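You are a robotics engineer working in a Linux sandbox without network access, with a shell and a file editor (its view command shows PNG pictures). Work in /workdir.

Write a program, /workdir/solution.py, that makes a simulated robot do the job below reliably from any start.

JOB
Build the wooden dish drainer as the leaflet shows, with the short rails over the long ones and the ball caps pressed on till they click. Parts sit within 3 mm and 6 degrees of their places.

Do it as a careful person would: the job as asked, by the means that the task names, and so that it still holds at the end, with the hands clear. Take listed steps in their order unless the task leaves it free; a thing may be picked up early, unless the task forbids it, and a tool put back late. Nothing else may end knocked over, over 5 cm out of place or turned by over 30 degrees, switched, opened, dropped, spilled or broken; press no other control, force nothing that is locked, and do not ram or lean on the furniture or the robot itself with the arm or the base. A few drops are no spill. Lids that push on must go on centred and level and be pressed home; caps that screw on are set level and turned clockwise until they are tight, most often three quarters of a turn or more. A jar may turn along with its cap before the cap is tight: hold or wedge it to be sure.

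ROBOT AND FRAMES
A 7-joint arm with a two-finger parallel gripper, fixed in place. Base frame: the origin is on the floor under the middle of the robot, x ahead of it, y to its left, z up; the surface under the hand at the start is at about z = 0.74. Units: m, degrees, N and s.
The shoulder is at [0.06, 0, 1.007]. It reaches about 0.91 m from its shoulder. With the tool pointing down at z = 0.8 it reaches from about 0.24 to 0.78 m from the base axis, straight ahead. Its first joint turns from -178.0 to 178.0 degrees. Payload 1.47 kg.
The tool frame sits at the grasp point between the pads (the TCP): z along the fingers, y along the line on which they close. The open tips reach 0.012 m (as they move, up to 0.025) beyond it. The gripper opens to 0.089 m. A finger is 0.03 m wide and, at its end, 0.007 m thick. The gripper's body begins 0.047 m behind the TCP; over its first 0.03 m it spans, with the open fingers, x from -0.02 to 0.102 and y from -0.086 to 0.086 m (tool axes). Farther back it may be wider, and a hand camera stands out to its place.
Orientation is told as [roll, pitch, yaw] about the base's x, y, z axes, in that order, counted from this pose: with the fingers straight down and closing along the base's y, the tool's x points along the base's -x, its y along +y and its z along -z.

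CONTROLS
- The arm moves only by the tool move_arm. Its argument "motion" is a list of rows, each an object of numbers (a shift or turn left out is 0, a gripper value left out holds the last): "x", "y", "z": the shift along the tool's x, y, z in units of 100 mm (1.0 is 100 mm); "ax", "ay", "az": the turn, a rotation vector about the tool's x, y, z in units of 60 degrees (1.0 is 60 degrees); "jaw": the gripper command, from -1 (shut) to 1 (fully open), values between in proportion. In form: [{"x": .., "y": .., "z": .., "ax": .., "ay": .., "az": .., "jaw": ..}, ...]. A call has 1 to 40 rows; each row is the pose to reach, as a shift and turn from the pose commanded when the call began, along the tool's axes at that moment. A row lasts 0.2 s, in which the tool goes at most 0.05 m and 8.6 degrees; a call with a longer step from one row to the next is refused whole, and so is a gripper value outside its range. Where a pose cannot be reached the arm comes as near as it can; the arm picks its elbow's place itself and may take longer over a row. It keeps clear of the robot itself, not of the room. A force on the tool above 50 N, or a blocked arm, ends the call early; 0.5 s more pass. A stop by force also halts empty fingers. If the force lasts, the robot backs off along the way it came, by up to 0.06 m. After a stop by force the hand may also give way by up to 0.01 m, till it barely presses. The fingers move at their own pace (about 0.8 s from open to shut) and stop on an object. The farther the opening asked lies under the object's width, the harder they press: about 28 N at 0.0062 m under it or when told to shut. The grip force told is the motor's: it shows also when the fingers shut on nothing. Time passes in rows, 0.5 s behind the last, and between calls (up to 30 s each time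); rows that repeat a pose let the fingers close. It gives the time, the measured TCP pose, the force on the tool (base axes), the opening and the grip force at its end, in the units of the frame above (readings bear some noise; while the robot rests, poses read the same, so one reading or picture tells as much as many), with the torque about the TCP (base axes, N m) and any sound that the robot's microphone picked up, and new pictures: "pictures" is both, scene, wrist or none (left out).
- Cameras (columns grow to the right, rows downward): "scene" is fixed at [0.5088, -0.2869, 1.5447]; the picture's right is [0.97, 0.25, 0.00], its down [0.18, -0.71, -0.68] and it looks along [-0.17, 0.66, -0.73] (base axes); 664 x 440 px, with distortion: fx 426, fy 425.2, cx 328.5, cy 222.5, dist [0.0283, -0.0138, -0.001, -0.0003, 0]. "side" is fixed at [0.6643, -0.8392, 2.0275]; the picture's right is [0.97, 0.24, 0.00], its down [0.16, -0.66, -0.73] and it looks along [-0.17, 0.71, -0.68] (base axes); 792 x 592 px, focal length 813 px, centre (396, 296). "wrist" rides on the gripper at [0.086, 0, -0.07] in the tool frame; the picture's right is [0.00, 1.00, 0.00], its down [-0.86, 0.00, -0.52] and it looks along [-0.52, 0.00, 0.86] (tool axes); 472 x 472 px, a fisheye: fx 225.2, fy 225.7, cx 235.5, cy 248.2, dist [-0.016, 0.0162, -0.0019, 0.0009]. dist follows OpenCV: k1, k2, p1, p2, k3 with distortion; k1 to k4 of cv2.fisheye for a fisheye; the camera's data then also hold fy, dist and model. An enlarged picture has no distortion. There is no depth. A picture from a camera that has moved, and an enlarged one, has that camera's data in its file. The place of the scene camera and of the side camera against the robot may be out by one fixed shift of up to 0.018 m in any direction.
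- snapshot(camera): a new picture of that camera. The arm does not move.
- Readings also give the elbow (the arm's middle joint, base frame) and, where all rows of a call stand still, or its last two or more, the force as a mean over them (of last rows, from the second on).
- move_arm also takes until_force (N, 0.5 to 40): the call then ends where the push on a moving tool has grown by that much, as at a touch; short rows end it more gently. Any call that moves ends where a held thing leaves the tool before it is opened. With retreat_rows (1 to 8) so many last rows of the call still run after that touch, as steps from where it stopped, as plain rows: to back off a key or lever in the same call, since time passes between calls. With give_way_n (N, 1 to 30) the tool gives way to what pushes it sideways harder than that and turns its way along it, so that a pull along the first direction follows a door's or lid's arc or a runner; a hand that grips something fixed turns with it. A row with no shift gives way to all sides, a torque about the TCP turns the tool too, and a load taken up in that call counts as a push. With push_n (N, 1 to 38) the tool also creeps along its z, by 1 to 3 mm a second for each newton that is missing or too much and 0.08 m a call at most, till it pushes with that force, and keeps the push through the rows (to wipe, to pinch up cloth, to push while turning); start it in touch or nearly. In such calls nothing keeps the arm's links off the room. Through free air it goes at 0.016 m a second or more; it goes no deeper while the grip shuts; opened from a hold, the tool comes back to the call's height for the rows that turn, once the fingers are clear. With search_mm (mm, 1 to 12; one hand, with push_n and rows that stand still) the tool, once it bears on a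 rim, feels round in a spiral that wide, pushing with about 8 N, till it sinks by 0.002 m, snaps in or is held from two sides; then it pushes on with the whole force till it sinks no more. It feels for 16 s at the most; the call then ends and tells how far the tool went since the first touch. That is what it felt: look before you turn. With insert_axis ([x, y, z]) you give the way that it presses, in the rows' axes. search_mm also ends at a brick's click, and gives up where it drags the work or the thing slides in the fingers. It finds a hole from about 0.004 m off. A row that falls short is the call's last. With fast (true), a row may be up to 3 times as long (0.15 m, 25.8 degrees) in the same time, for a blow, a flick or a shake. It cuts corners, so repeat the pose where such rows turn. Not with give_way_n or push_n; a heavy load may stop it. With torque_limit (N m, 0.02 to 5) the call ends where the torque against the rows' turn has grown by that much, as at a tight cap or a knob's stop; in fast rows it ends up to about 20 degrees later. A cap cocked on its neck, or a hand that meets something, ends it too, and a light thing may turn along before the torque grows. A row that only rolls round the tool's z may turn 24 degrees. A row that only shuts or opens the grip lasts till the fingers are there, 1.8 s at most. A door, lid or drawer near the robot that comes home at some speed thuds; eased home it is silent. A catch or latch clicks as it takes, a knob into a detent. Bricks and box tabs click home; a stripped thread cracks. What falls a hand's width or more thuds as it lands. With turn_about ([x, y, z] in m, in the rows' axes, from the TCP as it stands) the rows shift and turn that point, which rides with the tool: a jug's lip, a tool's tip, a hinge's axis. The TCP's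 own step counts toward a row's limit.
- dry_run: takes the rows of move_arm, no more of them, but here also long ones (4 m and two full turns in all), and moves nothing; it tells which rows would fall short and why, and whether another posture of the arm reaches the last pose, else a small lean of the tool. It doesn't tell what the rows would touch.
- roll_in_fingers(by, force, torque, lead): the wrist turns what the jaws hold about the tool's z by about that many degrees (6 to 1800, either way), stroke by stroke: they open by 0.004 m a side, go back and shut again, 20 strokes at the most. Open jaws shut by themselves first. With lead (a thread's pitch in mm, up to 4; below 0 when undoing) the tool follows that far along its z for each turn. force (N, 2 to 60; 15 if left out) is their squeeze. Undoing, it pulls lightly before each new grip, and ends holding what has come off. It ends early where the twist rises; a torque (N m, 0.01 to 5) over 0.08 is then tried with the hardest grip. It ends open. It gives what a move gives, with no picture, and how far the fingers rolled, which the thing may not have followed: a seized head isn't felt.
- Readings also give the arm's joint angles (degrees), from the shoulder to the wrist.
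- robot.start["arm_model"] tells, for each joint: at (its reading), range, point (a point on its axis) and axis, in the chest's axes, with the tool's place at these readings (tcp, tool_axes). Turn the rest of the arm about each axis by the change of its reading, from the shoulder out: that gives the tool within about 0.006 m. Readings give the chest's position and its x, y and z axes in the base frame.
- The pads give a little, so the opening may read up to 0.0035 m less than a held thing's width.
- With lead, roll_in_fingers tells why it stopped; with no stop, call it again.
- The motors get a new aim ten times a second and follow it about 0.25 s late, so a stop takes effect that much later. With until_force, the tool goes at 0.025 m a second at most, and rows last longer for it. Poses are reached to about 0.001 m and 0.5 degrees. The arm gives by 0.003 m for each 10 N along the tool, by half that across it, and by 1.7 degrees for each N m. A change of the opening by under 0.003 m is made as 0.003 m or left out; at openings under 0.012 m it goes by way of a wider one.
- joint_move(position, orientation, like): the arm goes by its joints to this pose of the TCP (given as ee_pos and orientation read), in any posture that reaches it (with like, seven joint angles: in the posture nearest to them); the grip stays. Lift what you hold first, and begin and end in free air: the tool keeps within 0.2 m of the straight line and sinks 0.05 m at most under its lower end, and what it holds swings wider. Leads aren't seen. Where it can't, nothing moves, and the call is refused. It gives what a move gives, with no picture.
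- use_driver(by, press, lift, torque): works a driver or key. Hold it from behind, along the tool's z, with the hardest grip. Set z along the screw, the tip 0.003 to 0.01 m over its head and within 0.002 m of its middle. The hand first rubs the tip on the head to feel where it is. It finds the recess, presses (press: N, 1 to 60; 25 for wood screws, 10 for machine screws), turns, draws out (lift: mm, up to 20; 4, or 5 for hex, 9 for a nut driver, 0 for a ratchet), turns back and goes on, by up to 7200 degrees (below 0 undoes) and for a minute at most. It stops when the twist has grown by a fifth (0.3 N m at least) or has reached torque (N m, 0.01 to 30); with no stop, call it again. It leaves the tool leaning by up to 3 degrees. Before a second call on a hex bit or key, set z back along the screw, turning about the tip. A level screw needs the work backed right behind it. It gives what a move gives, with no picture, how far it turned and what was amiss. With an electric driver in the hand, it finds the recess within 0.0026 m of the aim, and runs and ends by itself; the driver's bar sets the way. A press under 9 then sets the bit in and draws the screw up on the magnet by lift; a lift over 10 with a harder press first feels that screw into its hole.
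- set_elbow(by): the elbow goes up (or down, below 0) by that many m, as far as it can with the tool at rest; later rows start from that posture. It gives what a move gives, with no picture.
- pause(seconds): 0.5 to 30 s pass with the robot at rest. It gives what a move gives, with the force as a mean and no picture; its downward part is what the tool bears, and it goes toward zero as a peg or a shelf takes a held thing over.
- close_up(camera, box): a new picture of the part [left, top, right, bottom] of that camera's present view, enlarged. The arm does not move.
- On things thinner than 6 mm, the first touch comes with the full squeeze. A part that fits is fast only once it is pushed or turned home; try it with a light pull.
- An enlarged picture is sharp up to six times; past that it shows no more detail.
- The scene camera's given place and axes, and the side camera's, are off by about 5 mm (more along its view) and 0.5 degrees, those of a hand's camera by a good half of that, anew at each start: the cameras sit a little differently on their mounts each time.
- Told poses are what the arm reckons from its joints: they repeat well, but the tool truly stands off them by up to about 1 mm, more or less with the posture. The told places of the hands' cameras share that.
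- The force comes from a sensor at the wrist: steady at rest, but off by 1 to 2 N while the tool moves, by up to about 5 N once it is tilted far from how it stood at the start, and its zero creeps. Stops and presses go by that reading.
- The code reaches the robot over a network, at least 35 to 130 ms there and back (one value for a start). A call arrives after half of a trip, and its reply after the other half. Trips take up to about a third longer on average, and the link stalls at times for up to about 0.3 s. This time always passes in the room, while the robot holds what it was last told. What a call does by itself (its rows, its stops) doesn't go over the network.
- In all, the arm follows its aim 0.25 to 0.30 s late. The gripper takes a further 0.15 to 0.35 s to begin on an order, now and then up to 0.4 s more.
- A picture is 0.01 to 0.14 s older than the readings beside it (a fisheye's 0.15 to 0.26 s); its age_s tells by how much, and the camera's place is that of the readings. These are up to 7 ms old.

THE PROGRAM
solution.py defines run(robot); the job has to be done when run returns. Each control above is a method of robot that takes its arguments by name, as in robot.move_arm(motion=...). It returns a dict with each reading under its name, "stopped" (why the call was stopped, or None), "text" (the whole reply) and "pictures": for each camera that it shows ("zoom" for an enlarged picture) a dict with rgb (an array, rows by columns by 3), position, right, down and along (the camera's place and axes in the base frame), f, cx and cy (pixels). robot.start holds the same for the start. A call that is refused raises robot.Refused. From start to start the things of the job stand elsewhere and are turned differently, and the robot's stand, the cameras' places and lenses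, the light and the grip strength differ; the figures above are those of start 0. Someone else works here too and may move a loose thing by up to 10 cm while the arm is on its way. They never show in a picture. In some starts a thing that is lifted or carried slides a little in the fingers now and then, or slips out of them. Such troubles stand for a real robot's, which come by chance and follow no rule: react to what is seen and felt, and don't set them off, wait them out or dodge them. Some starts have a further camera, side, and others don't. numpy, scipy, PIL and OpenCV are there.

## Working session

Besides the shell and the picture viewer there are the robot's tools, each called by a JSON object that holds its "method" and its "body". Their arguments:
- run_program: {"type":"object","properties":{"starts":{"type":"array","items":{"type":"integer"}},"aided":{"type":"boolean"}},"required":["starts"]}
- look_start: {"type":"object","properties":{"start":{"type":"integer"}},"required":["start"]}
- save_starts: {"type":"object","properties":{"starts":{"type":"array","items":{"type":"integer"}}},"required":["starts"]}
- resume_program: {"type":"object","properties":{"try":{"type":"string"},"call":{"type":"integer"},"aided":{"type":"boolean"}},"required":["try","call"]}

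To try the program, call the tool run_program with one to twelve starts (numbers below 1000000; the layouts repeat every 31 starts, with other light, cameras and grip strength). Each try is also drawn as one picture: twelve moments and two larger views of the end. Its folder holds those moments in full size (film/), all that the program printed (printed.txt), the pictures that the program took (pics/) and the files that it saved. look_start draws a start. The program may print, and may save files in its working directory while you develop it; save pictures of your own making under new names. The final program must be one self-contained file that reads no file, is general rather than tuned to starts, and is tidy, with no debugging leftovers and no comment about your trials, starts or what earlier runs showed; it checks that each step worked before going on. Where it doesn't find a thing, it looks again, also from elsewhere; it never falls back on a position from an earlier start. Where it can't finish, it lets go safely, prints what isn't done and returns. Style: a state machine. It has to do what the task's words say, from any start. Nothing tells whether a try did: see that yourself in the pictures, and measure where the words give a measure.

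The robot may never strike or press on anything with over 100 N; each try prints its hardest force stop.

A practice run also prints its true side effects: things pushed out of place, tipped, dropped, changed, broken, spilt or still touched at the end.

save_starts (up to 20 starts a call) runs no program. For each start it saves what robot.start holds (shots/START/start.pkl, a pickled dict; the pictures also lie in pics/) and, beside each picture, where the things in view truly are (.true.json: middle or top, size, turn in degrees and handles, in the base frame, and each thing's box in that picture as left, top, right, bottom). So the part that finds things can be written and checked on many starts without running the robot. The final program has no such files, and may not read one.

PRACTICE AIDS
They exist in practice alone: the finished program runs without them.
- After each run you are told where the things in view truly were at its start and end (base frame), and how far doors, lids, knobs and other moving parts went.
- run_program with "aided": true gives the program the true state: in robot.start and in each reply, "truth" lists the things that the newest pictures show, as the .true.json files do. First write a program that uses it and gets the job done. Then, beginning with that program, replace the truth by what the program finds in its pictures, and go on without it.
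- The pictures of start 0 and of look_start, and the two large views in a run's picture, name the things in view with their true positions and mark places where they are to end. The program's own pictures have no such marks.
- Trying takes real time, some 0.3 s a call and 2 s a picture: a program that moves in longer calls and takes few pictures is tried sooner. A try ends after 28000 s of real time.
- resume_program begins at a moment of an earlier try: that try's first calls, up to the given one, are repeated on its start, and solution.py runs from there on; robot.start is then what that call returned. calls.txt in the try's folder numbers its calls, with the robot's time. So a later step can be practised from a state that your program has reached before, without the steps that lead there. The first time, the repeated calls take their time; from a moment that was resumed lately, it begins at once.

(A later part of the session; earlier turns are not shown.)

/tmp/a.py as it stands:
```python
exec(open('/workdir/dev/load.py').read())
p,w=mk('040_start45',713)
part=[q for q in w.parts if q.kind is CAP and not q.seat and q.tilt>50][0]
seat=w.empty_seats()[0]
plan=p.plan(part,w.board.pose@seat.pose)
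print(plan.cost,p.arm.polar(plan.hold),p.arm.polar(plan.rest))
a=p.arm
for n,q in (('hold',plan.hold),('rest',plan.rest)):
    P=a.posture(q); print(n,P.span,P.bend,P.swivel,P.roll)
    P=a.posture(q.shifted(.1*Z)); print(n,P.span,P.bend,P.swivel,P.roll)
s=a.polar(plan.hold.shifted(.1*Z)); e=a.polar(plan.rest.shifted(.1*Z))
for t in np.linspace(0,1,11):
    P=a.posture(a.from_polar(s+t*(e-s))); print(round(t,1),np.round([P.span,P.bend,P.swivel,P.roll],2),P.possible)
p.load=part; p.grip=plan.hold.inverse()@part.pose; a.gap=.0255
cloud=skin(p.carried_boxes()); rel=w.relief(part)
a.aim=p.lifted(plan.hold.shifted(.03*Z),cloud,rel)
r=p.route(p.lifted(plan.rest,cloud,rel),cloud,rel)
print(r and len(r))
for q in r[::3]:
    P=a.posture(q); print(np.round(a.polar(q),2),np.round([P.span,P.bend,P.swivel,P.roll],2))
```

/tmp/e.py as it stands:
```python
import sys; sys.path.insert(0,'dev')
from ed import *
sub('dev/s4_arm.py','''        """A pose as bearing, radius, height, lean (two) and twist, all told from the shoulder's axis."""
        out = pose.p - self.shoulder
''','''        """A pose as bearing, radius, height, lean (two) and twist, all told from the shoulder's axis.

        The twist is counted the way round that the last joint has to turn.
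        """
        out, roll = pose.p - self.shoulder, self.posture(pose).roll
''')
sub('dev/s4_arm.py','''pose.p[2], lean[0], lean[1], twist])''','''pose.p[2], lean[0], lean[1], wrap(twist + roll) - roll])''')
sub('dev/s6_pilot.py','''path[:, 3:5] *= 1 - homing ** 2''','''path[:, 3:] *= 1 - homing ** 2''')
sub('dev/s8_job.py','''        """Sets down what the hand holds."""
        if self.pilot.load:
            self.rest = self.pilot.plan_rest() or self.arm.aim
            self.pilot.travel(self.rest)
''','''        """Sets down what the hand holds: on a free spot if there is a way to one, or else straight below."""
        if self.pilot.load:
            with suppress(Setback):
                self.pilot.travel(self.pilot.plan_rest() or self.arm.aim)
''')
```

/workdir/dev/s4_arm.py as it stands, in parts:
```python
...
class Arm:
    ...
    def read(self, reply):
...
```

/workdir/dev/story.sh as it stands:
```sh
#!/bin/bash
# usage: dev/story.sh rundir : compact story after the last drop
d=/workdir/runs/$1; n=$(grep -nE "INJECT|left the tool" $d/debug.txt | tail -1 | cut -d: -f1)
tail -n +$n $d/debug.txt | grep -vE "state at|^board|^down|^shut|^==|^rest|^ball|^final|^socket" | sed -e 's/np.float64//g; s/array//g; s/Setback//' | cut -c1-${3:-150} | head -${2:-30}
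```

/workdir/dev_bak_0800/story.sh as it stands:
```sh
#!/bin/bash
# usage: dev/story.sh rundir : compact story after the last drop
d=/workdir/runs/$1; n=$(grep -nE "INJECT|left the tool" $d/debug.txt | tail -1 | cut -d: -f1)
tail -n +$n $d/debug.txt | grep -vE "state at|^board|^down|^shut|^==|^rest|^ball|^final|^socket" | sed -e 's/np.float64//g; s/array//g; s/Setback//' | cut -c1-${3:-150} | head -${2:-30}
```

```bash
cd /workdir && cat dev/s7_eyes.py
```

```text
# ---------------------------------------------------------------- searching for loose parts

class Clues:
    """What a view shows that the known things do not explain: edge directions and green."""

    CHANNELS = np.array([[0.33, 2, -1], [0.33, 0, 2], [0.33, -2, -1]], np.float32)

    def __init__(self, view, low_solids, decoys):
        self.view = view
        smooth = cv2.GaussianBlur(view.rgb, (0, 0), 0.8)
        dy, dx = np.gradient(np.log(smooth + 12) @ self.CHANNELS, axis=(0, 1))
        xx, yy, xy = (np.sum(product, -1) for product in (dx * dx, dy * dy, dx * dy))
        scale = xx + yy + 0.01 ** 2 + cv2.GaussianBlur(np.minimum(xx + yy, 0.05 ** 2), (0, 0), 4)

        red, green, blue = np.moveaxis(smooth, -1, 0)
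        self.green = np.clip(((green - np.maximum(red, blue)) / (green + 20) - 0.02) / 0.1, 0, 1)
        self.green[self._cover(decoys) > 0] = np.nan

        covered = self._cover(view.screens[len(low_solids):])
        wires = np.vstack([box.wires(150) for box in low_solids])
        wires = wires[view.inside(view.project(wires)) & ~view.hidden(wires)]
        for pixel, size in zip(view.project(wires), view.pixel_size(wires)):
            cv2.circle(covered, pixel.round().astype(int).tolist(), min(3, 1 + round(0.001 / size)), 1, -1)
        self.field = np.dstack([xx - yy, 2 * xy]) * ((1 - covered) / scale)[..., None]

    def _cover(self, boxes):
        """The pixels that show any of some boxes."""
        view = self.view
        pixels = np.stack(np.meshgrid(np.arange(0, view.width, 2), np.arange(0, view.height, 2)), -1) + 0.5
        ground = view.on_plane(pixels, TABLE)
        covered = np.any([box.hides(view.eye, ground) for box in boxes], 0)
        return cv2.dilate(covered.astype(np.uint8).repeat(2, 0).repeat(2, 1), np.ones((3, 3)))

    def edge_match(self, points, tangents, blur):
        """From -1 to 1: how well the picture shows edges along `tangents` at `points`, give or take `blur` pixels."""
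        field = cv2.GaussianBlur(self.field, (0, 0), blur) * np.hypot(1, blur / 1.5)
        field /= np.maximum(1, np.linalg.norm(field, axis=-1, keepdims=True))
        pixels = self.view.project(points)
        dx, dy = np.moveaxis(unit(self.view.project(points + 0.002 * tangents) - pixels), -1, 0)
        found = np.nan_to_num(self.view.lookup(pixels, field.astype(np.float32)))
        return found[..., 0] * (dy * dy - dx * dx) - found[..., 1] * 2 * dx * dy

    def greenness(self, points):
        return self.view.lookup(self.view.project(points), self.green)


class Guess(namedtuple("Guess", "merit kind pose")):
    """One way in which a part may stand or lie."""

    @property
    def middle(self):
        return self.pose(self.kind.middle)


class Search:
    """Finds a part in whatever way it stands or lies, by scoring many placements and refining the best."""

    STAGES = ((1.0, 400), (1.0, 200), (0.75, 100), (0.5, 50), (0.35, 30), (0.2, 20), (0.1, 12))
    BLANK = 0.25

    def __init__(self, kind, clues, floor, tops, rng):
        self.kind, self.clues, self.floor, self.tops, self.rng = kind, clues, floor, tops, rng

    def score(self, middles, axes, blur):
        total = 0
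        for clue in self.clues:
            points, tangents, weights = self.kind.outline(middles, axes, clue.view.eye)
            match = clue.edge_match(points, tangents, blur / clue.view.pixel_size(middles.mean(0)))
            total += self.BLANK + np.sum(weights * np.where(weights < 0, match.clip(0), match - self.BLANK), 1)
            inside = middles[:, None] + np.linspace(-0.35, 0.35, 4)[:, None] * self.kind.length * axes[:, None]
            total += 0.4 * (np.nan_to_num(clue.greenness(inside)).mean(1) - 0.5) * self.kind.is_green
        afloat = middles[:, 2] - self.kind.resting_height(self.tops, middles, axes)
        return total / len(self.clues) - 5 * np.clip(afloat - 0.005, 0, 1)

    def run(self, centre, spread):
        """The best guesses within about `spread` of `centre`, best first."""
        kind, rng = self.kind, self.rng
        blur, count = (0.0008, 12000) if kind is CAP else (0.002, 60000)
        middles = centre + rng.normal(size=(count, 3)) * spread * rng.uniform(0.05, 1.3, (count, 1))
        axes = kind.likely_axes(rng, count)
        if kind is not CAP:
            middles[:, 2] = np.where(rng.random(count) < 0.85, kind.resting_height(self.floor, middles, axes),
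                                     kind.resting_height(self.tops, middles, axes))
        for fineness, keep in self.STAGES:
            scores = self.score(middles, axes, blur * fineness)
            order = np.argsort(0.02 * np.linalg.norm((middles - centre)[:, :2], axis=1) / max(spread, 0.03) - scores)
            cells = np.round(np.column_stack([middles[order, :2] / 0.012, axes[order] * 4])).astype(int)
            kept = order[np.sort(np.unique(cells, axis=0, return_index=True)[1])[:keep]]
            found = [Guess(scores[i], kind, kind.pose_at(middles[i], axes[i])) for i in kept[:12]]
            middles, axes = self._scatter(middles[kept], axes[kept], blur * fineness)
        return sorted(found, key=lambda guess: -guess.merit)

    def _scatter(self, middles, axes, blur):
        """Copies of placements, all but the first of each shaken a little."""
        kind, rng, copies = self.kind, self.rng, 6000 // len(middles)
        middles, axes = np.repeat(middles, copies, 0), np.repeat(axes, copies, 0)
        shake = rng.random((len(middles), 1)) * blur
        shake[::copies] = 0
        slide = axes * rng.normal(size=shake.shape) * kind.length * 45
        middles = middles + shake * (1.5 * rng.normal(size=middles.shape) + slide)
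        axes = unit(axes + shake * rng.normal(size=axes.shape) * 3 / kind.length)
        axes[(rng.random(len(axes)) < 0.1) & (shake[:, 0] > 0)] *= -1
        if kind is not CAP:
            middles[:, 2] = np.maximum(middles[:, 2], kind.resting_height(self.floor, middles, axes) - 0.002)
        return middles, axes


def find_balls(clues, points):
    """Those of some points that are the middles of green balls, clearest first."""
    points = points[np.any([np.nan_to_num(clue.greenness(points)) > 0.4 for clue in clues], 0)]
    total, weight, found = np.zeros(len(points)), 0.0, []
    for clue in clues if len(points) else ():
        sight = unit(points - clue.view.eye)
        across = unit(np.cross(sight, X))
        ring = level(np.arange(0, 360, 36.0))[:, :2] @ np.stack([across, np.cross(sight, across)], 1)
        inner, outer = (clue.greenness(points[:, None] + radius * ring) for radius in (0.0095, 0.018))
        inner[clue.view.hidden(points[:, None] + 0.0095 * (ring - sight[:, None]))] = np.nan
        trust = np.isfinite(inner).mean(1) ** 2 * np.minimum(1, 0.0025 / clue.view.pixel_size(points)) ** 2
        inner = np.nansum(inner, 1) / np.isfinite(inner).sum(1).clip(1)
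        total, weight = total + trust * (inner - np.nan_to_num(outer).mean(1)), weight + trust
    scores = total / (weight + 0.25)
    for i in np.argsort(-scores):
        if scores[i] > 0.4 and all(np.linalg.norm(points[i] - other) > 0.023 for other in found):
            found.append(points[i])
            dbg('ball', points[i], scores[i])
    return found


# ---------------------------------------------------------------- looking

class Eyes:
    """Takes pictures with the wrist camera and measures things in them."""

    def __init__(self, robot, arm, world, pilot):
        self.robot, self.arm, self.world, self.pilot = robot, arm, world, pilot
        self.fix = np.zeros(6)
        self.mount = arm.pose.inverse() @ View(robot.start["pictures"]["wrist"], self.fix).told
        self.rng = pilot.rng

    def screen(self, views, *sought):
        """Tells views what stands in their way, leaving out the parts that are being looked for."""
        solids = self.world.solids(self.pilot.load, *sought)
        for view in views:
            view.screens = solids + (view.hand if self.pilot.load in sought else view.hand + view.load)
        return views

    def _view(self, picture):
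        view = View(picture, self.fix)
        boxes = [box.moved(self.arm.pose) for box in self.pilot.carried_boxes()]
        count = len(hand_boxes(0.0))
        view.hand, view.load = boxes[:count], boxes[count:]
        return self.screen([view])[0]

    def wide(self):
        return self._view(self.robot.snapshot(camera="wrist")["pictures"]["wrist"])

    def close(self, wide, points, margin):
        """An enlarged picture of the part of a wide view that shows some points."""
        pixels = wide.project(points)
        low, high = pixels.min(0), pixels.max(0)
        half = np.clip((high - low).max() / 2 + margin / wide.pixel_size(np.mean(points, 0)), 40, 115)
        middle = np.clip((low + high) / 2, half + 1, wide.width - half - 1)
        box = [float(value) for value in (*(middle - half), *(middle + half))]
        return self._view(self.robot.close_up(camera="wrist", box=box)["pictures"]["zoom"])

    def look(self, margin, *groups):
        """A wide view, and a close one of each group of points."""
        wide = self.wide()
        return [wide] + [self.close(wide, np.array(points), margin) for points in groups]

    def aimed_at(self, target, twist, lean, distance, above=0.0, aside=0.0):
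        """The tool pose that shows a target from a distance, some degrees above and beside the picture's middle."""
        axes = tool_axes(bearing(target - self.arm.shoulder) + twist, lean)
        return Pose(target - axes @ self.mount(distance * turn(X, above) @ turn(Y, aside) @ Z), axes)

    def vantage(self, target, earlier, distance, sought):
        """A reachable pose with a clear sight of a target, from a side unlike those of `earlier` views."""
        pilot = self.pilot
        cloud, relief = skin(pilot.carried_boxes() + hand_boxes(FULL_GAP)), self.world.relief(pilot.load)
        screens = [box for box in self.world.solids(pilot.load, sought) if 0.002 < box.distance(target) < 0.2]
        rim = target + 0.012 * np.vstack([np.eye(3), -np.eye(3)[:2]])
        best, choice = np.inf, None
        trials = self.rng.uniform([-140, -15, 0, 0, -25], [140, 35, 1, 30, 25], (400, 5))
        for twist, lean, further, above, aside in trials:
            pose = self.aimed_at(target, twist, lean, distance + 0.15 * further ** 2, above, aside)
            eye = pose(self.mount.p)
            apart = min([angle_between(eye - target, view.eye - target) for view in earlier], default=60)
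            cost = (max(0, 60 - apart) ** 2 / 500 + 1.5 * further ** 2 + np.hypot(above, aside) / 40
                    + max(0, 30 - angle_between(eye - target, Z)) / 30 + self.arm.aim.gap_to(pose)[1] / 120)
            if cost < best and self.arm.posture(pose).easy and relief.headroom(pose(cloud)) > pilot.HEADROOM:
                cost += 8 * np.mean(np.any([box.hides(eye, rim) for box in screens], 0))
                if cost < best:
                    best, choice = cost, pose
        if choice is None:
            raise Setback("there is nowhere to look from")
        return choice

    def circle(self, target, distance, sought, details):
        """Wide views of a target from three sides, each followed by close views of what `details(wide)` names."""
        views = []
        for _ in range(3):
            self.pilot.travel(self.vantage(target, views, distance, sought), None if self.pilot.load else FULL_GAP)
            wide = self.wide()
            views += [wide] + [self.close(wide, points, 0.015) for points in details(wide)]
        return views

    def spot(self, part, wide):
        """The points of a part to enlarge. A ball is first looked up in the wide view, as it may have rolled."""
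        balls = self.balls([wide], part.middle, 0.03, part) if part.kind is CAP else []
        if balls:
            part.pose = CAP.pose_at(balls[0], Z)
        return part.ends()

    def calibrate(self, views):
        """Finds how the camera really sits on the hand, from views of the board from several sides."""
        for reach in (0.006, 0.003, 0.0015):
            board, sightings = self.world.board.pose, []
            for view in views:
                _, seen, points = observe_edges(view, place_edges(BOARD_EDGES, board), reach)
                noise = 2000 * np.maximum(view.pixel_size(points[seen]) * 0.3, reach / 8)
                sightings.append((view.told, BOARD_EDGES[seen], unit(points[seen] - view.eye) @ view.pose.R, noise))

            def moved_board(values):
                return board.nudged(np.array([values[6], values[7], 0, 0, 0, values[8]]))

            def errors(values):
                found = [values[:6] / [3, 3, 3, 0.3, 0.3, 0.3]]
                for told, edges, rays, noise in sightings:
                    camera, placed = told.nudged(values[:6]), place_edges(edges, moved_board(values))
                    found.append(edge_errors(camera.p, rays @ camera.R.T, placed) / noise)
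                return np.concatenate(found)

            values = least_squares(errors, np.r_[self.fix, 0, 0, 0], loss="soft_l1").x
            self.fix, self.world.board.pose = values[:6], moved_board(values)
            for view in views:
                view.pose = view.told.nudged(self.fix)

    def find_base(self, base, views, centre, half, yaws=range(0, 360, 3)):
        """Searches for the board or a tray. Returns the search's score and the fit of the best place."""
        edges = self.world.edges(base)
        for view in views:
            view.screens = view.hand + view.load
        score, pose = search_flat(views, edges, base.top, centre, half, yaws, 0.004)[0]
        fit = Fit(lambda eye: edges, pose, views, [8, 8, 0, 0, 0, 3], (0.008, 0.003, 0.0015))
        dbg('found', base.name, score, fit.share, fit.pose.p, fit.pose.yaw)
        return score, fit

    def track(self, base, views):
        """Brings the pose of the board or a tray up to date. False if the views speak against it being there."""
        views = [view for view in views if np.linalg.norm((view.eye - base.pose.p)[:2]) < 0.33]
        if not views:
            return True
        edges = self.world.edges(base)
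        sought = [part for part in self.world.parts if part.base is base and base is not self.world.board]
        fit = Fit(lambda eye: edges, base.pose, self.screen(views, *sought), [1, 1, 0, 0, 0, 0.2], (0.002, 0.001))
        if fit.in_sight < 60:
            return True
        rivals = [Fit(lambda eye: edges, base.pose, views, [8, 8, 0, 0, 0, 3], (0.005, 0.002, 0.001))]
        if rivals[0].share < 0.33:
            rivals.append(self.find_base(base, views, base.pose.p, 0.13, base.pose.yaw + np.arange(-60, 61, 3))[1])
        for rival in rivals:
            if rival.share > 0.3 and rival.support > max(50, 1.25 * fit.support + 10):
                fit = rival
        dbg(base.name, (base.pose.inverse() @ fit.pose).p * 1000, wrap(fit.pose.yaw - base.pose.yaw), fit.support, fit.share)
        if fit.share > 0.22:
            self.world.move(base, fit.pose)
        return fit.share > 0.22

    def fit_part(self, part, views, spread, reaches, frame=None, start=None):
        return Fit(part.kind.edges, start or part.pose, self.screen(views, part), spread, reaches, frame)

    def is_astray(self, part, views):
        """Whether views speak against a part being in its seat."""
        fit = self.fit_part(part, views, [1, 1, 2, 1, 1, 0], (0.003, 0.0015))
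        dbg('final', part.kind.name, fit.change, fit.support, fit.share, dbg_truth(part.kind.name, fit.pose(part.kind.middle)))
        return fit.in_sight > 30 and (fit.share < 0.25 or np.hypot(*fit.change[:2]) > 3 or fit.change[2] > 3)

    def fit_load(self, views):
        """How the load sits in the hand: as it was taken, unless a slide explains the pictures clearly better."""
        part, tool = self.pilot.load, self.arm.pose
        part.pose = tool @ self.pilot.grip
        stayed = self.fit_part(part, views, [0.5, 0.5, 0.5, 0.3, 0.3, 0.3], (0.0015, 0.0008), tool)
        swing = 0 if part.kind is CAP else 0.45 / part.kind.length
        slides = {(x, 0, z, 0, pitch, 0) for z in (0, 4, 8)
                  for x, pitch in ((0, 0), (4, 0), (-4, 0), (0, swing), (0, -swing))}
        slid = max((self.fit_part(part, views, [2, 0.5, 2, 0.3, swing / 2, 0.3], (0.003, 0.0015, 0.0008), tool,
                                  tool.nudged(np.array(slide)) @ self.pilot.grip) for slide in slides),
                   key=lambda fit: fit.support)
        dbg_fit('stayed', part, views, stayed)
        has_slid = slid.support > 1.15 * stayed.support + 4 and slid.share > 1.15 * stayed.share
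        if has_slid:
            dbg_fit('SLID', part, views, slid)
        return slid if has_slid else stayed

    def target(self, seat, views):
        """Where a seat is. The pot's follows the rim of the recess, and a cap's the tip of its pin."""
        pose = self.world.board.pose @ seat.pose
        if seat.kind is POT:
            fit = Fit(lambda eye: RECESS_EDGES, pose, self.screen(views), [2, 2, 0, 0, 0, 0], (0.003, 0.002, 0.001))
            dbg('recess', fit.change, fit.support, fit.share)
            if fit.share > 0.4:
                pose = fit.pose
        if seat.kind is CAP:
            post = min((part for part in self.world.parts if part.kind is POST),
                       key=lambda part: np.linalg.norm(part.middle - pose.p))
            fit = self.fit_part(post, views, [0.5, 0.5, 0, 1, 1, 0], (0.002, 0.001, 0.0006))
            dbg_fit('pin', post, views, fit)
            if fit.share > 0.25:
                pose = Pose(at_height(fit.pose(POST.height * Z), pose.p[2]), pose.R)
        return pose

    def clues(self, views, *sought):
        low, decoys = self.world.low_solids(), self.world.decoys(*sought)
        return [Clues(view, low, decoys + view.hand) for view in self.screen(views, *sought)]

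    def search(self, part, views, centre, spread, count):
        """The `count` best guesses, for each stance, at how a part lies near `centre`."""
        scene = self.clues(views, part), self.world.floor(), self.world.relief(part), self.rng
        return [guess for kind in part.kind.stances() for guess in Search(kind, *scene).run(centre, spread)[:count]]

    def socketed(self, part, views, centre, radius):
        """Guesses that a part sits in one of the sockets within `radius` of `centre`."""
        kind = part.kind.stances()[0]
        spread, reaches = [0.5, 0.5, 0.3, 0.5, 0.5 if kind.is_round else 0.1, 0], (0.002, 0.001)
        if kind is CAP:
            spread, reaches = [0.7, 0.7, 2, 2, 2, 0], (0.003, 0.001)
        fits = [(Fit(kind.edges, pose, self.screen(views, part), spread, reaches), pose)
                for pose in self.world.sockets(kind, centre, radius)]
        return [Guess(fit.share * (fit.change[2] < 2), kind, pose) for fit, pose in fits]

    def candidates(self, part, views, centre):
        """Guesses at where wide views show a lost part."""
        if part.kind is CAP:
            balls = self.balls(views, centre, 0.4, part)
            return [Guess(-np.linalg.norm(ball - centre), CAP, CAP.pose_at(ball, Z)) for ball in balls]
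        spread = [3, 3, 3, 3, 3, 0 if part.kind.is_round else 2]
        return ([Guess(merit + 0.3 * Fit(kind.edges, pose, views, spread, (0.003, 0.0015)).share, kind, pose)
                 for merit, kind, pose in self.search(part, views, centre, 0.07, 12) if merit > 0.3]
                + [guess for guess in self.socketed(part, views, centre, 0.08) if guess.merit > 0.3])

    def measure(self, part, views):
        """Just how a roughly known part stands or lies, as a guess; None if it is not there."""
        is_cap = part.kind is CAP
        searched = [view for view in self.screen(views, part) if (view.model is None) == is_cap]
        swing = 8 if is_cap else 3
        spread, reaches = [3, 3, 3, swing, swing, 0 if part.kind.is_round else 2], (0.003, 0.0015, 0.001)[is_cap:]
        fits = [(guess, Fit(guess.kind.edges, guess.pose, views, spread, reaches, Pose(guess.middle, guess.pose.R)))
                for guess in self.search(part, searched, part.middle, 0.004 if is_cap else 0.02, 4)]
        (merit, kind, _), fit = max(fits, key=lambda option: option[0].merit + 0.5 * option[1].share)
        dbg('measure', type(kind).__name__, [(round(float(g.merit), 2), round(f.share, 2)) for g, f in fits])
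        dbg_fit('study', Part(kind, part.pose), views[1::2] if kind.is_round else views[::3], fit)
        for guess in self.socketed(part, views, part.middle, 0.015):
            dbg('socket', guess.merit)
            if guess.merit > max(0.28, 0.85 * fit.share):
                return guess
        if merit < 0.3 or fit.share < (0.3 if kind.is_round else 0.4):
            return None
        middle, axis = fit.pose(kind.middle), fit.pose.R @ kind.axis
        axis = -axis if kind.is_reversible and axis[2] < 0 else axis
        is_upright = kind.is_round and angle_between(axis, Z) < (8 if is_cap else 2)
        return Guess(merit, kind, kind.pose_at(middle, Z if is_upright else axis))

    def balls(self, views, centre, half, *sought):
        """The middles of the ball caps that lie, or sit on a post, within `half` of `centre`."""
        points = ground_grid(centre, half, 0.0, 0.003).reshape(-1, 3)
        points[:, 2] = self.world.floor().ground(points) + CAP.width / 2
        perched = [pose(CAP.middle) for pose in self.world.sockets(CAP, centre, half)]
        return find_balls(self.clues(views, *sought), np.vstack([points] + perched))
```

```bash
cd /workdir && sed -i "s#'dev/s#'s#" /tmp/e.py && sed -i "s#sys.path.insert(0,'s#sys.path.insert(0,'dev#" /tmp/e.py && head -3 /tmp/e.py && python3 /tmp/e.py && python3 /tmp/a.py | tail -18; grep -n "def circle" -A3 dev/s7_eyes.py | head -2; ls runs/040_start46 runs/040_start46/film
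```

```text
import sys; sys.path.insert(0,'dev')
from ed import *
sub('s4_arm.py','''        """A pose as bearing, radius, height, lean (two) and twist, all told from the shoulder's axis."""
0.5 [   0.46   59.19   48.75 -171.63] False
0.6 [   0.49   67.19   53.54 -165.55] True
0.7 [   0.52   75.13   57.88 -158.09] True
0.8 [   0.55   82.91   62.17 -149.37] True
0.9 [   0.58   90.43   66.78 -139.36] True
1.0 [   0.6    97.56   72.09 -127.82] True
32
[-77.74   0.43   0.83  -1.83 -14.05 170.39] [   0.3    19.18    5.66 -165.16]
[-78.2    0.45   0.84   3.57 -12.8  154.58] [   0.33   22.1     9.76 -163.71]
[-78.62   0.46   0.84   7.61 -11.38 136.91] [   0.35   26.02   18.22 -154.17]
[-79.03   0.47   0.84  10.73  -9.93 118.98] [   0.36   29.87   22.84 -140.83]
[-79.49   0.47   0.84  13.19  -8.46 100.93] [   0.37   33.46   25.42 -125.43]
[-80.04   0.48   0.84  15.34  -7.    82.92] [   0.38   36.85   27.09 -109.15]
[-81.01   0.48   0.84  19.37  -5.62  65.78] [  0.4   42.3   30.36 -95.21]
[-82.49   0.51   0.87  36.3   -6.22  71.04] [   0.45   58.75   44.39 -112.59]
[-83.31   0.54   0.89  53.48  -7.16  80.42] [   0.49   74.23   55.4  -128.79]
[-83.89   0.58   0.85  67.49  -7.66  84.83] [   0.54   84.77   63.86 -137.81]
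[-84.4    0.63   0.82  78.8   -7.75  84.65] [   0.61   95.21   71.01 -133.21]
200:    def circle(self, target, distance, sought, details):
201-        """Wide views of a target from three sides, each followed by close views of what `details(wide)` names."""
runs/040_start46:
calls.txt
debug.txt
f001.jpg
f002.jpg
f003.jpg
f004.jpg
f005.jpg
f006.jpg
f007.jpg
f008.jpg
f009.jpg
f010.jpg
f011.jpg
f012.jpg
f013.jpg
f014.jpg
f015.jpg
f016.jpg
f017.jpg
f018.jpg
f019.jpg
f020.jpg
f021.jpg
f022.jpg
f023.jpg
f024.jpg
f025.jpg
f026.jpg
f027.jpg
f028.jpg
f029.jpg
f030.jpg
f031.jpg
f032.jpg
f033.jpg
f034.jpg
f035.jpg
f036.jpg
f037.jpg
f038.jpg
f039.jpg
f040.jpg
f041.jpg
f042.jpg
f043.jpg
f044.jpg
f045.jpg
f046.jpg
f047.jpg
f048.jpg
f049.jpg
f050.jpg
f051.jpg
f052.jpg
f053.jpg
f054.jpg
f055.jpg
f056.jpg
f057.jpg
f058.jpg
f059.jpg
film
film.png
fits.pkl
pics
printed.txt
solution.py
states.txt

runs/040_start46/film:
00_0s.png
01_36s.png
02_106s.png
03_175s.png
04_282s.png
05_399s.png
06_617s.png
07_883s.png
08_1112s.png
09_1301s.png
10_1605s.png
11_1852s.png
```

View /workdir/runs/040_start46/film.png

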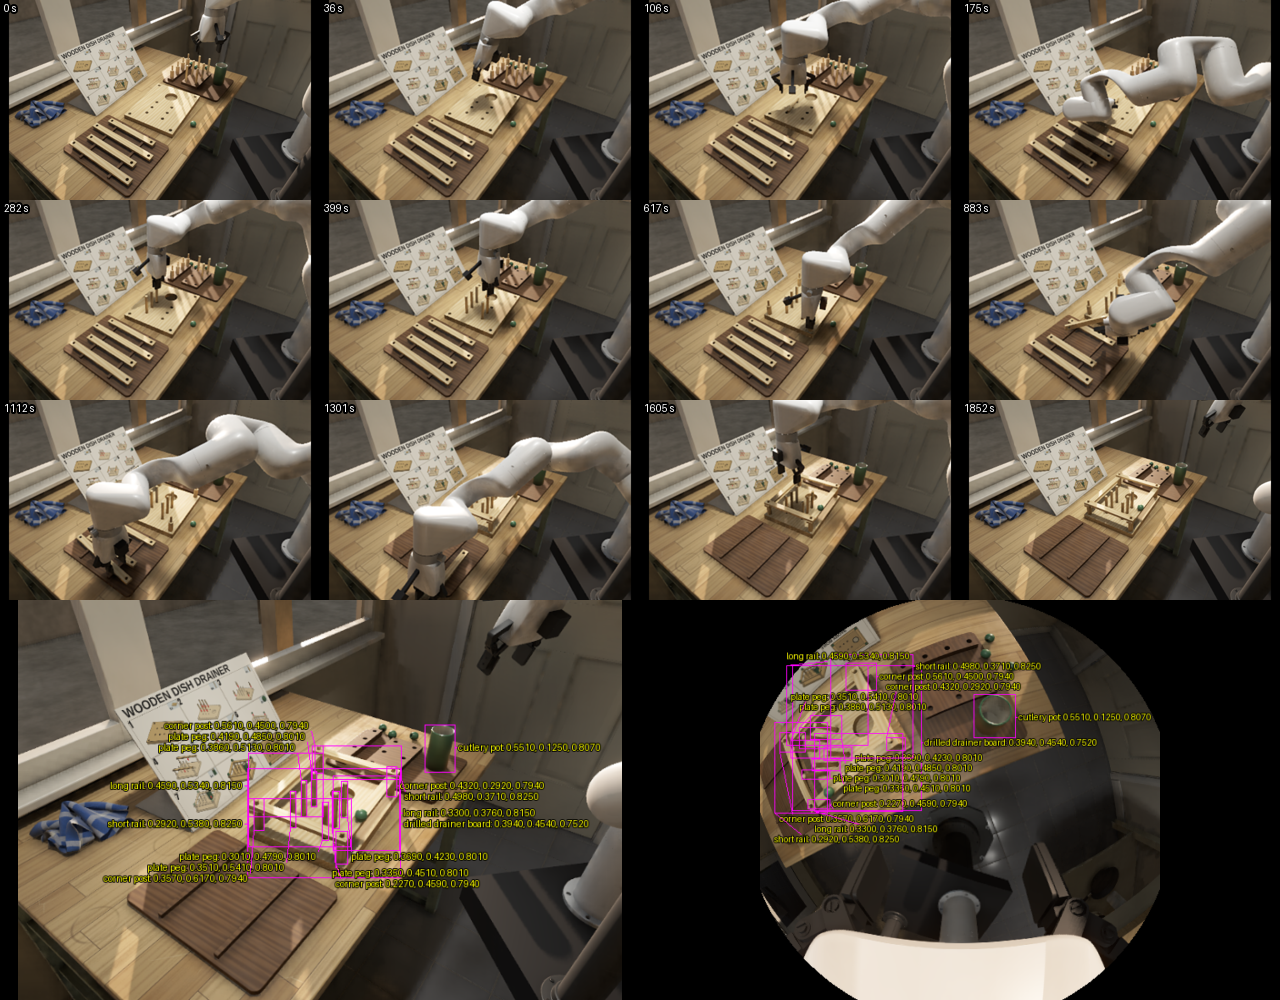

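```bash
cd /workdir; dev/story.sh 040_start46 24 170; cat runs/040_start46/printed.txt
```

```text
INJECT ball cap 14 8 28 call 722
SETBACK ('injected drop') 
hunt [0.2955 0.4371 0.772 ] []
SETBACK ('a ball cap cannot be found') 
hunt [0.2955 0.4371 0.772 ] []
SETBACK ('a ball cap cannot be found') 
hunt [0.3073 0.2675 0.772 ] []
SETBACK ('a ball cap cannot be found') 
hunt [0.4025 0.5692 0.772 ] []
SETBACK ('a ball cap cannot be found') 
hunt [0.1271 0.4134 0.772 ] []
SETBACK ('a ball cap cannot be found') 
hunt [0.2955 0.4371 0.772 ] []
SETBACK ('a ball cap cannot be found') 
hunt [0.2601 0.6034 0.772 ] []
SETBACK ('a ball cap cannot be found') 
hunt [0.2079 0.2914 0.772 ] []
SETBACK ('a ball cap cannot be found') 
hunt [0.4589 0.4839 0.772 ] []
SETBACK ('a ball cap cannot be found') 
hunt [0.2955 0.4371 0.772 ] []
SETBACK ('a ball cap cannot be found') 
hunt [0.3536 0.2773 0.772 ] []
SETBACK ('a ball cap cannot be found') 
Not done: 4 x ball cap, 1 x cutlery pot still to be fitted (a ball cap cannot be found).
```

```bash
cd /workdir && ls runs/040_start46/pics | tail -8; python3 - <<'E'
import cv2,glob,numpy as np
fs=sorted(glob.glob('/workdir/runs/040_start46/pics/*_wrist.png'))
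print(len(fs))
ims=[cv2.imread(f) for f in fs[-9:-3]]
cv2.imwrite('/tmp/m.png',np.vstack([np.hstack(ims[:3]),np.hstack(ims[3:])]))
print(fs[-9:-3])
E
```

```text
988_wrist.json
988_wrist.png
991_wrist.json
991_wrist.png
995_wrist.json
995_wrist.png
997_wrist.json
997_wrist.png
213
['/workdir/runs/040_start46/pics/970_wrist.png', '/workdir/runs/040_start46/pics/974_wrist.png', '/workdir/runs/040_start46/pics/976_wrist.png', '/workdir/runs/040_start46/pics/980_wrist.png', '/workdir/runs/040_start46/pics/985_wrist.png', '/workdir/runs/040_start46/pics/988_wrist.png']
```

View /tmp/m.png

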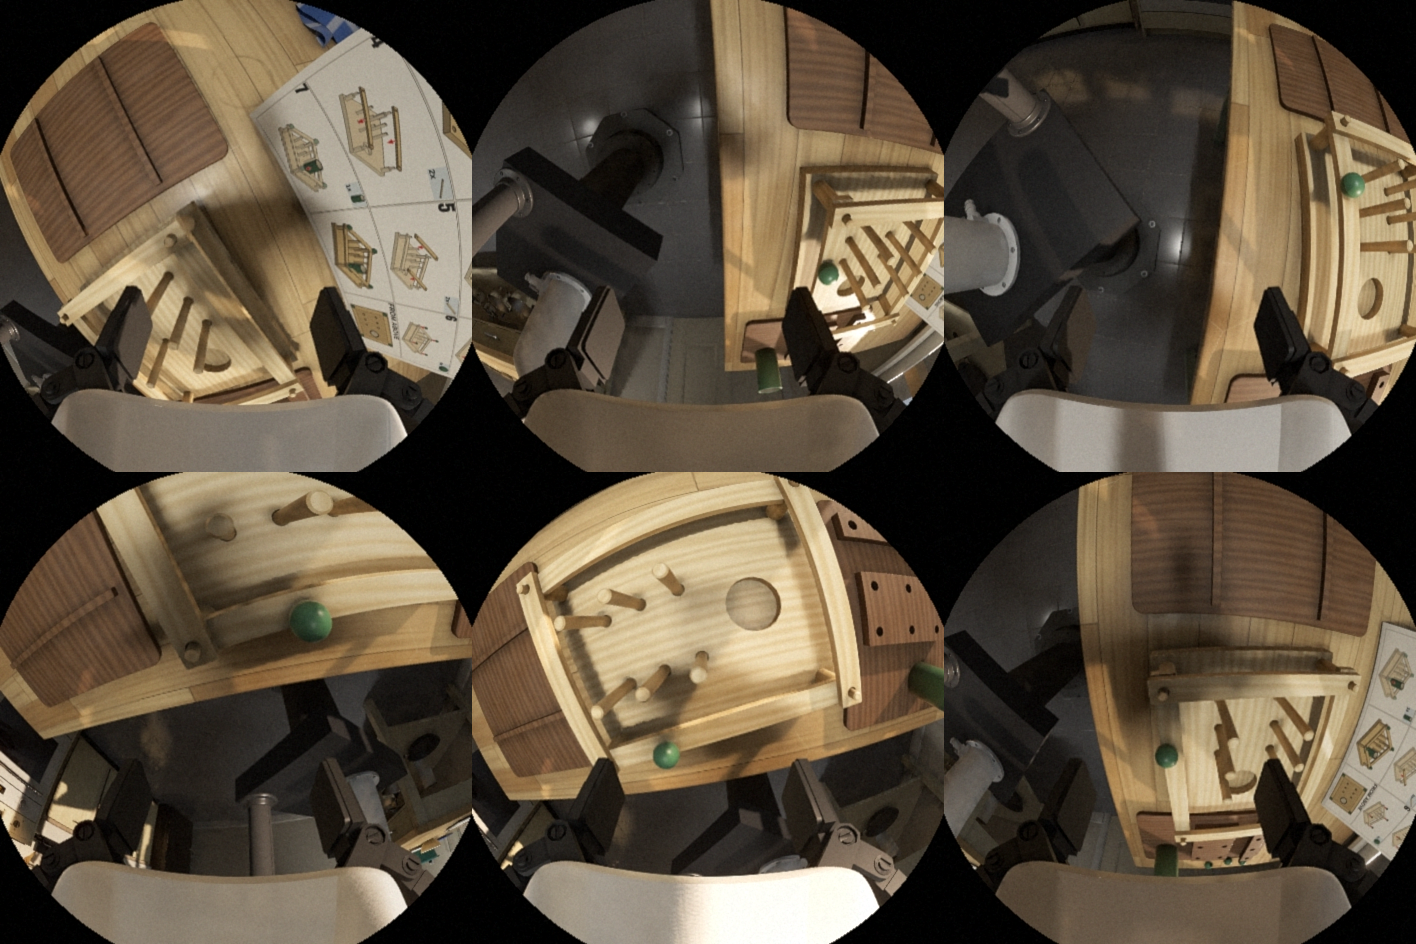

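```bash
cd /workdir && python3 - <<'E'
import glob,re,collections,os
rows=[];n=0
for f in sorted(glob.glob('runs/0*_start*/debug.txt')):
    r=f.split('/')[1]
    if int(r[:3])<11: continue
    L=open(f).read().split('\n')
    if not any(l.startswith('== survey') for l in L): continue
    n+=1
    st=None
    for i,l in enumerate(L):
        if l.startswith('=='): st=l
        if l.startswith('SETBACK') and ('left the tool' in l or 'slipped' in l):
            pr=open(f.replace('debug.txt','printed.txt')).read().strip().split('\n')[-1][:40] if os.path.exists(f.replace('debug.txt','printed.txt')) else ''
            w=st.split()
            rows.append((r,w[1],' '.join(x for x in w[2:4] if x.isalpha()),pr))
print(n,len(rows))
print(collections.Counter((r[1]) for r in rows)); print(collections.Counter((r[2]) for r in rows))
for r in rows: print(*r,sep=' | ')
E
```

```text
82 76
Counter({'carry': 67, 'pick': 7, 'set_down': 1, 'recover': 1})
Counter({'': 46, 'peg': 14, 'ball cap': 5, 'short rail': 5, 'long rail': 4, 'post': 2})
012_start1 | carry |  | 
012_start1 | carry |  | 
012_start1 | carry |  | 
012_start1 | carry |  | 
012_start1 | carry |  | 
012_start1 | carry |  | 
012_start10 | carry |  | 
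012_start10 | carry |  | 
012_start10 | carry |  | 
012_start10 | carry |  | 
012_start10 | carry |  | 
012_start10 | carry |  | 
012_start11 | carry |  | 
012_start11 | carry |  | 
012_start11 | carry |  | 
012_start11 | carry |  | 
012_start11 | carry |  | 
012_start11 | carry |  | 
012_start31 | carry |  | 
012_start31 | carry |  | 
012_start31 | carry |  | 
012_start31 | carry |  | 
012_start31 | carry |  | 
012_start31 | carry |  | 
012_start35 | carry |  | 
012_start35 | carry |  | 
012_start35 | carry |  | 
012_start35 | carry |  | 
012_start35 | carry |  | 
012_start35 | carry |  | 
012_start7 | carry |  | 
012_start7 | carry |  | 
012_start7 | carry |  | 
012_start7 | carry |  | 
012_start7 | carry |  | 
012_start7 | carry |  | 
012_start8 | carry |  | 
012_start8 | carry |  | 
012_start8 | carry |  | 
012_start8 | carry |  | 
012_start8 | carry |  | 
012_start8 | carry |  | 
012_start9 | carry |  | 
012_start9 | carry |  | 
012_start9 | carry |  | 
012_start9 | carry |  | 
013_start0 | carry | peg | Not done: 2 x peg, 4 x post, 2 x long ra
017_start33 | carry | peg | The dish drainer is built.
017_start37 | carry | peg | The dish drainer is built.
017_start38 | carry | ball cap | The dish drainer is built.
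018_start63 | carry | peg | The dish drainer is built.
018_start63 | carry | peg | The dish drainer is built.
018_start71 | pick | short rail | Not done: 2 x ball cap, 1 x cutlery pot 
024_start94 | carry | peg | The dish drainer is built.
024_start96 | carry | peg | The dish drainer is built.
024_start96 | pick | peg | The dish drainer is built.
024_start96 | pick | ball cap | The dish drainer is built.
024_start98 | carry | ball cap | The dish drainer is built.
025_start103 | carry | long rail | The dish drainer is built.
032_start134 | carry | ball cap | The dish drainer is built.
033_start126 | carry | long rail | Not done: 4 x ball cap, 1 x cutlery pot 
033_start126 | carry | short rail | Not done: 4 x ball cap, 1 x cutlery pot 
033_start126 | carry | ball cap | Not done: 4 x ball cap, 1 x cutlery pot 
033_start129 | carry | peg | Not done: 2 x short rail, 4 x ball cap, 
033_start129 | carry | short rail | Not done: 2 x short rail, 4 x ball cap, 
034_start157 | pick | peg | Not done: 2 x short rail, 4 x ball cap, 
034_start157 | pick | short rail | Not done: 2 x short rail, 4 x ball cap, 
034_start160 | pick | long rail | Not done: 4 x ball cap, 1 x cutlery pot 
035_start18 | pick | long rail | The dish drainer is built.
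035_start19 | carry | peg | The dish drainer is built.
035_start19 | carry | short rail | The dish drainer is built.
040_start44 | carry | peg | Not done: 2 x peg, 4 x post, 2 x long ra
040_start45 | set_down | peg | Not done: 4 x ball cap, 1 x cutlery pot 
040_start45 | carry | peg | Not done: 4 x ball cap, 1 x cutlery pot 
040_start46 | recover | post | Not done: 4 x ball cap, 1 x cutlery pot 
040_start47 | carry | post | Not done: 4 x post, 2 x long rail, 2 x s
```

```bash
cd /workdir && dev/story.sh 040_start47 30 170; echo; dev/story.sh 040_start44 30 170; python3 - <<'E'
import cv2,glob,numpy as np
ims=[]
for r in ('47','44'):
    fs=sorted(glob.glob(f'/workdir/runs/040_start{r}/pics/*_wrist.png'))
    ims.append(np.hstack([cv2.imread(f) for f in fs[-3:]]))
cv2.imwrite('/tmp/m.png',np.vstack(ims))
E
```

```text
SETBACK ('stopped in row 3: the held thing left the tool; the commanded pose is now the measured one') 
hunt [0.6045 0.1056 0.772 ] [((0.51), 'Rod', ([0.646, 0.093, 0.749])), ((0.48), 'Rod', ([0.645, 0.092, 0.748])), ((0.39), 'Rod', ([0.643, 0.09 , 0.757]))]
measure Rod [(0.4, (0.52)), (0.39, (0.51)), (0.33, (0.3)), (0.32, (0.29))]
study post [0.6293 0.0487 0.75  ] [-0.5  -0.78 -0.18 -0.66  0.33  0.  ] 342 0.5198
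   pic 22 tilt 90.1 TRUE-est [-0.2 -0.4  0.1] tilt 90 yaw -20.0
PUSH False [0.6452 0.0924 0.7499] [-7.78 44.32  0.  ] [ 2.3   0.58  0.77  2.76  2.52 97.65]
   pushed None [ 1.43 -1.57  1.26] [ 4.1 -2.2 -0.3]
measure Rod [(0.38, (0.46)), (0.33, (0.29)), (0.3, (0.34)), (0.3, (0.28))]
study post [0.6122 0.0847 0.7501] [-0.14  0.03 -0.57  0.92 -0.99  0.  ] 272 0.465
   pic 23 tilt 90.3 TRUE-est [ 0.7 -1.1  0.1] tilt 90 yaw -34.0
SETBACK ('a post lies where the hand cannot get at it') 
measure Rod [(0.31, (0.53)), (0.31, (0.3)), (0.27, (0.29)), (0.25, (0.25))]
study post [0.6124 0.0847 0.7499] [-1.04 -0.33 -0.93  0.97  1.55  0.  ] 309 0.5346
   pic 24 tilt 90.2 TRUE-est [ 0.5 -1.2  0.3] tilt 90 yaw -34.0
SETBACK ('a post lies where the hand cannot get at it') 
measure Rod [(0.34, (0.49)), (0.33, (0.28)), (0.27, (0.32)), (0.27, (0.24))]
study post [0.6123 0.0844 0.7498] [-0.17 -0.07 -0.8   0.13 -4.68  0.  ] 295 0.4884
   pic 25 tilt 90.3 TRUE-est [ 0.5 -0.9  0.4] tilt 90 yaw -34.0
SETBACK ('a post lies where the hand cannot get at it') 
measure Rod [(0.34, (0.42)), (0.29, (0.26)), (0.29, (0.4)), (0.26, (0.25))]
study post [0.6119 0.0847 0.7506] [-1.11  0.3  -0.03 -2.08 -3.25  0.  ] 255 0.4173
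   pic 26 tilt 90.5 TRUE-est [ 0.4 -0.8 -0.1] tilt 90 yaw -34.0
SETBACK ('a post lies where the hand cannot get at it') 
measure Rod [(0.37, (0.54)), (0.34, (0.37)), (0.29, (0.28)), (0.29, (0.32))]
study post [0.6122 0.0844 0.7501] [-1.01  0.31  0.06  0.55 -3.23  0.  ] 302 0.5355
   pic 27 tilt 90.3 TRUE-est [ 0.7 -0.9  0.1] tilt 90 yaw -34.0
SETBACK ('a post lies where the hand cannot get at it') 
measure Rod [(0.34, (0.52)), (0.29, (0.27)), (0.28, (0.28)), (0.27, (0.28))]
study post [0.6121 0.0844 0.7497] [ 0.39 -0.08 -0.37  0.2  -0.76  0.  ] 300 0.519
   pic 28 tilt 90.6 TRUE-est [ 0.8 -0.9  0.7] tilt 90 yaw -34.0

INJECT peg 4 3 20 call 202
SETBACK ('injected drop') 
hunt [ 0.5461 -0.2722  0.772 ] [((0.87), 'Rod', ([ 0.562, -0.313,  0.758])), ((0.84), 'Rod', ([ 0.561, -0.313,  0.759])), ((0.83), 'Rod', ([ 0.561, -0.314,  0.758])), ((0
measure Rod [(0.87, (0.56)), (0.85, (0.56)), (0.85, (0.58)), (0.84, (0.58))]
study peg [ 0.5694 -0.2593  0.7581] [-0.16 -0.11 -0.38  0.58  0.14  0.  ] 339 0.5557
   pic 18 tilt 90.1 TRUE-est [-0.3 -0.3  0. ] tilt 90 yaw 171.0
PUSH False [ 0.5613 -0.3137  0.758 ] [  5.12 -44.71   0.  ] [ -26.14    0.55    0.78    0.76   -0.68 -147.32]
   pushed None [ 0.3329 -0.5722 -0.0394] [ 0.   0.3 -0.3]
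measure Rod [(0.74, (0.73)), (0.73, (0.73)), (0.62, (0.41)), (0.59, (0.38))]
study peg [ 0.5778 -0.3048  0.758 ] [ 0.66  0.12 -0.88  0.66 -0.47  0.  ] 375 0.7267
   pic 19 tilt 90.1 TRUE-est [-0.5 -0.1  0. ] tilt 90 yaw 165.0
PUSH False [ 0.5635 -0.3579  0.758 ] [  0.29 110.     0.  ] [-40.67   0.66   0.78   1.11   2.05  40.52]
   pushed None [ 0.2026 -0.3651 -0.0297] [ 0.2 -0.1 -0.4]
measure Rod [(0.56, (0.62)), (0.56, (0.61)), (0.52, (0.4)), (0.5, (0.48))]
study peg [ 0.5433 -0.3009  0.758 ] [0.91 0.31 0.28 0.63 0.4  0.  ] 286 0.6217
   pic 20 tilt 90.1 TRUE-est [0.1 0.1 0.1] tilt 90 yaw 160.0
SETBACK ('a peg lies where the hand cannot get at it') 
measure Rod [(0.55, (0.6)), (0.53, (0.6)), (0.49, (0.6)), (0.48, (0.6))]
study peg [ 0.5433 -0.3007  0.7581] [0.32 0.13 1.06 1.34 1.82 0.  ] 287 0.5979
   pic 21 tilt 90.1 TRUE-est [ 0.1 -0.1 -0. ] tilt 90 yaw 160.0
SETBACK ('a peg lies where the hand cannot get at it') 
measure Rod [(0.62, (0.57)), (0.6, (0.52)), (0.53, (0.57)), (0.52, (0.4))]
study peg [ 0.5432 -0.3005  0.7579] [0.11 0.98 0.43 0.73 0.11 0.  ] 304 0.5672
   pic 22 tilt 90.0 TRUE-est [ 0.2 -0.3  0.1] tilt 90 yaw 160.0
shift 144.6301 [-19.64   0.56   0.78 -55.01   0.11 -90.12] 0.017
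approach peg [ 0.5803 -0.1973  0.7579] [-0.21 -0.27  0.    0.    0.   -0.12] 95 0.5337
   pic 23 tilt 90.0 TRUE-est [0.4 0.  0.1] tilt 90 yaw 160.0
SETBACK ('the hand met something on its way to a peg') 
measure Rod [(0.59, (0.6)), (0.58, (0.57)), (0.51, (0.51)), (0.5, (0.59))]
study peg [ 0.5433 -0.3008  0.7584] [-0.08  0.42  0.41  0.7   0.36  0.  ] 317 0.6004
```

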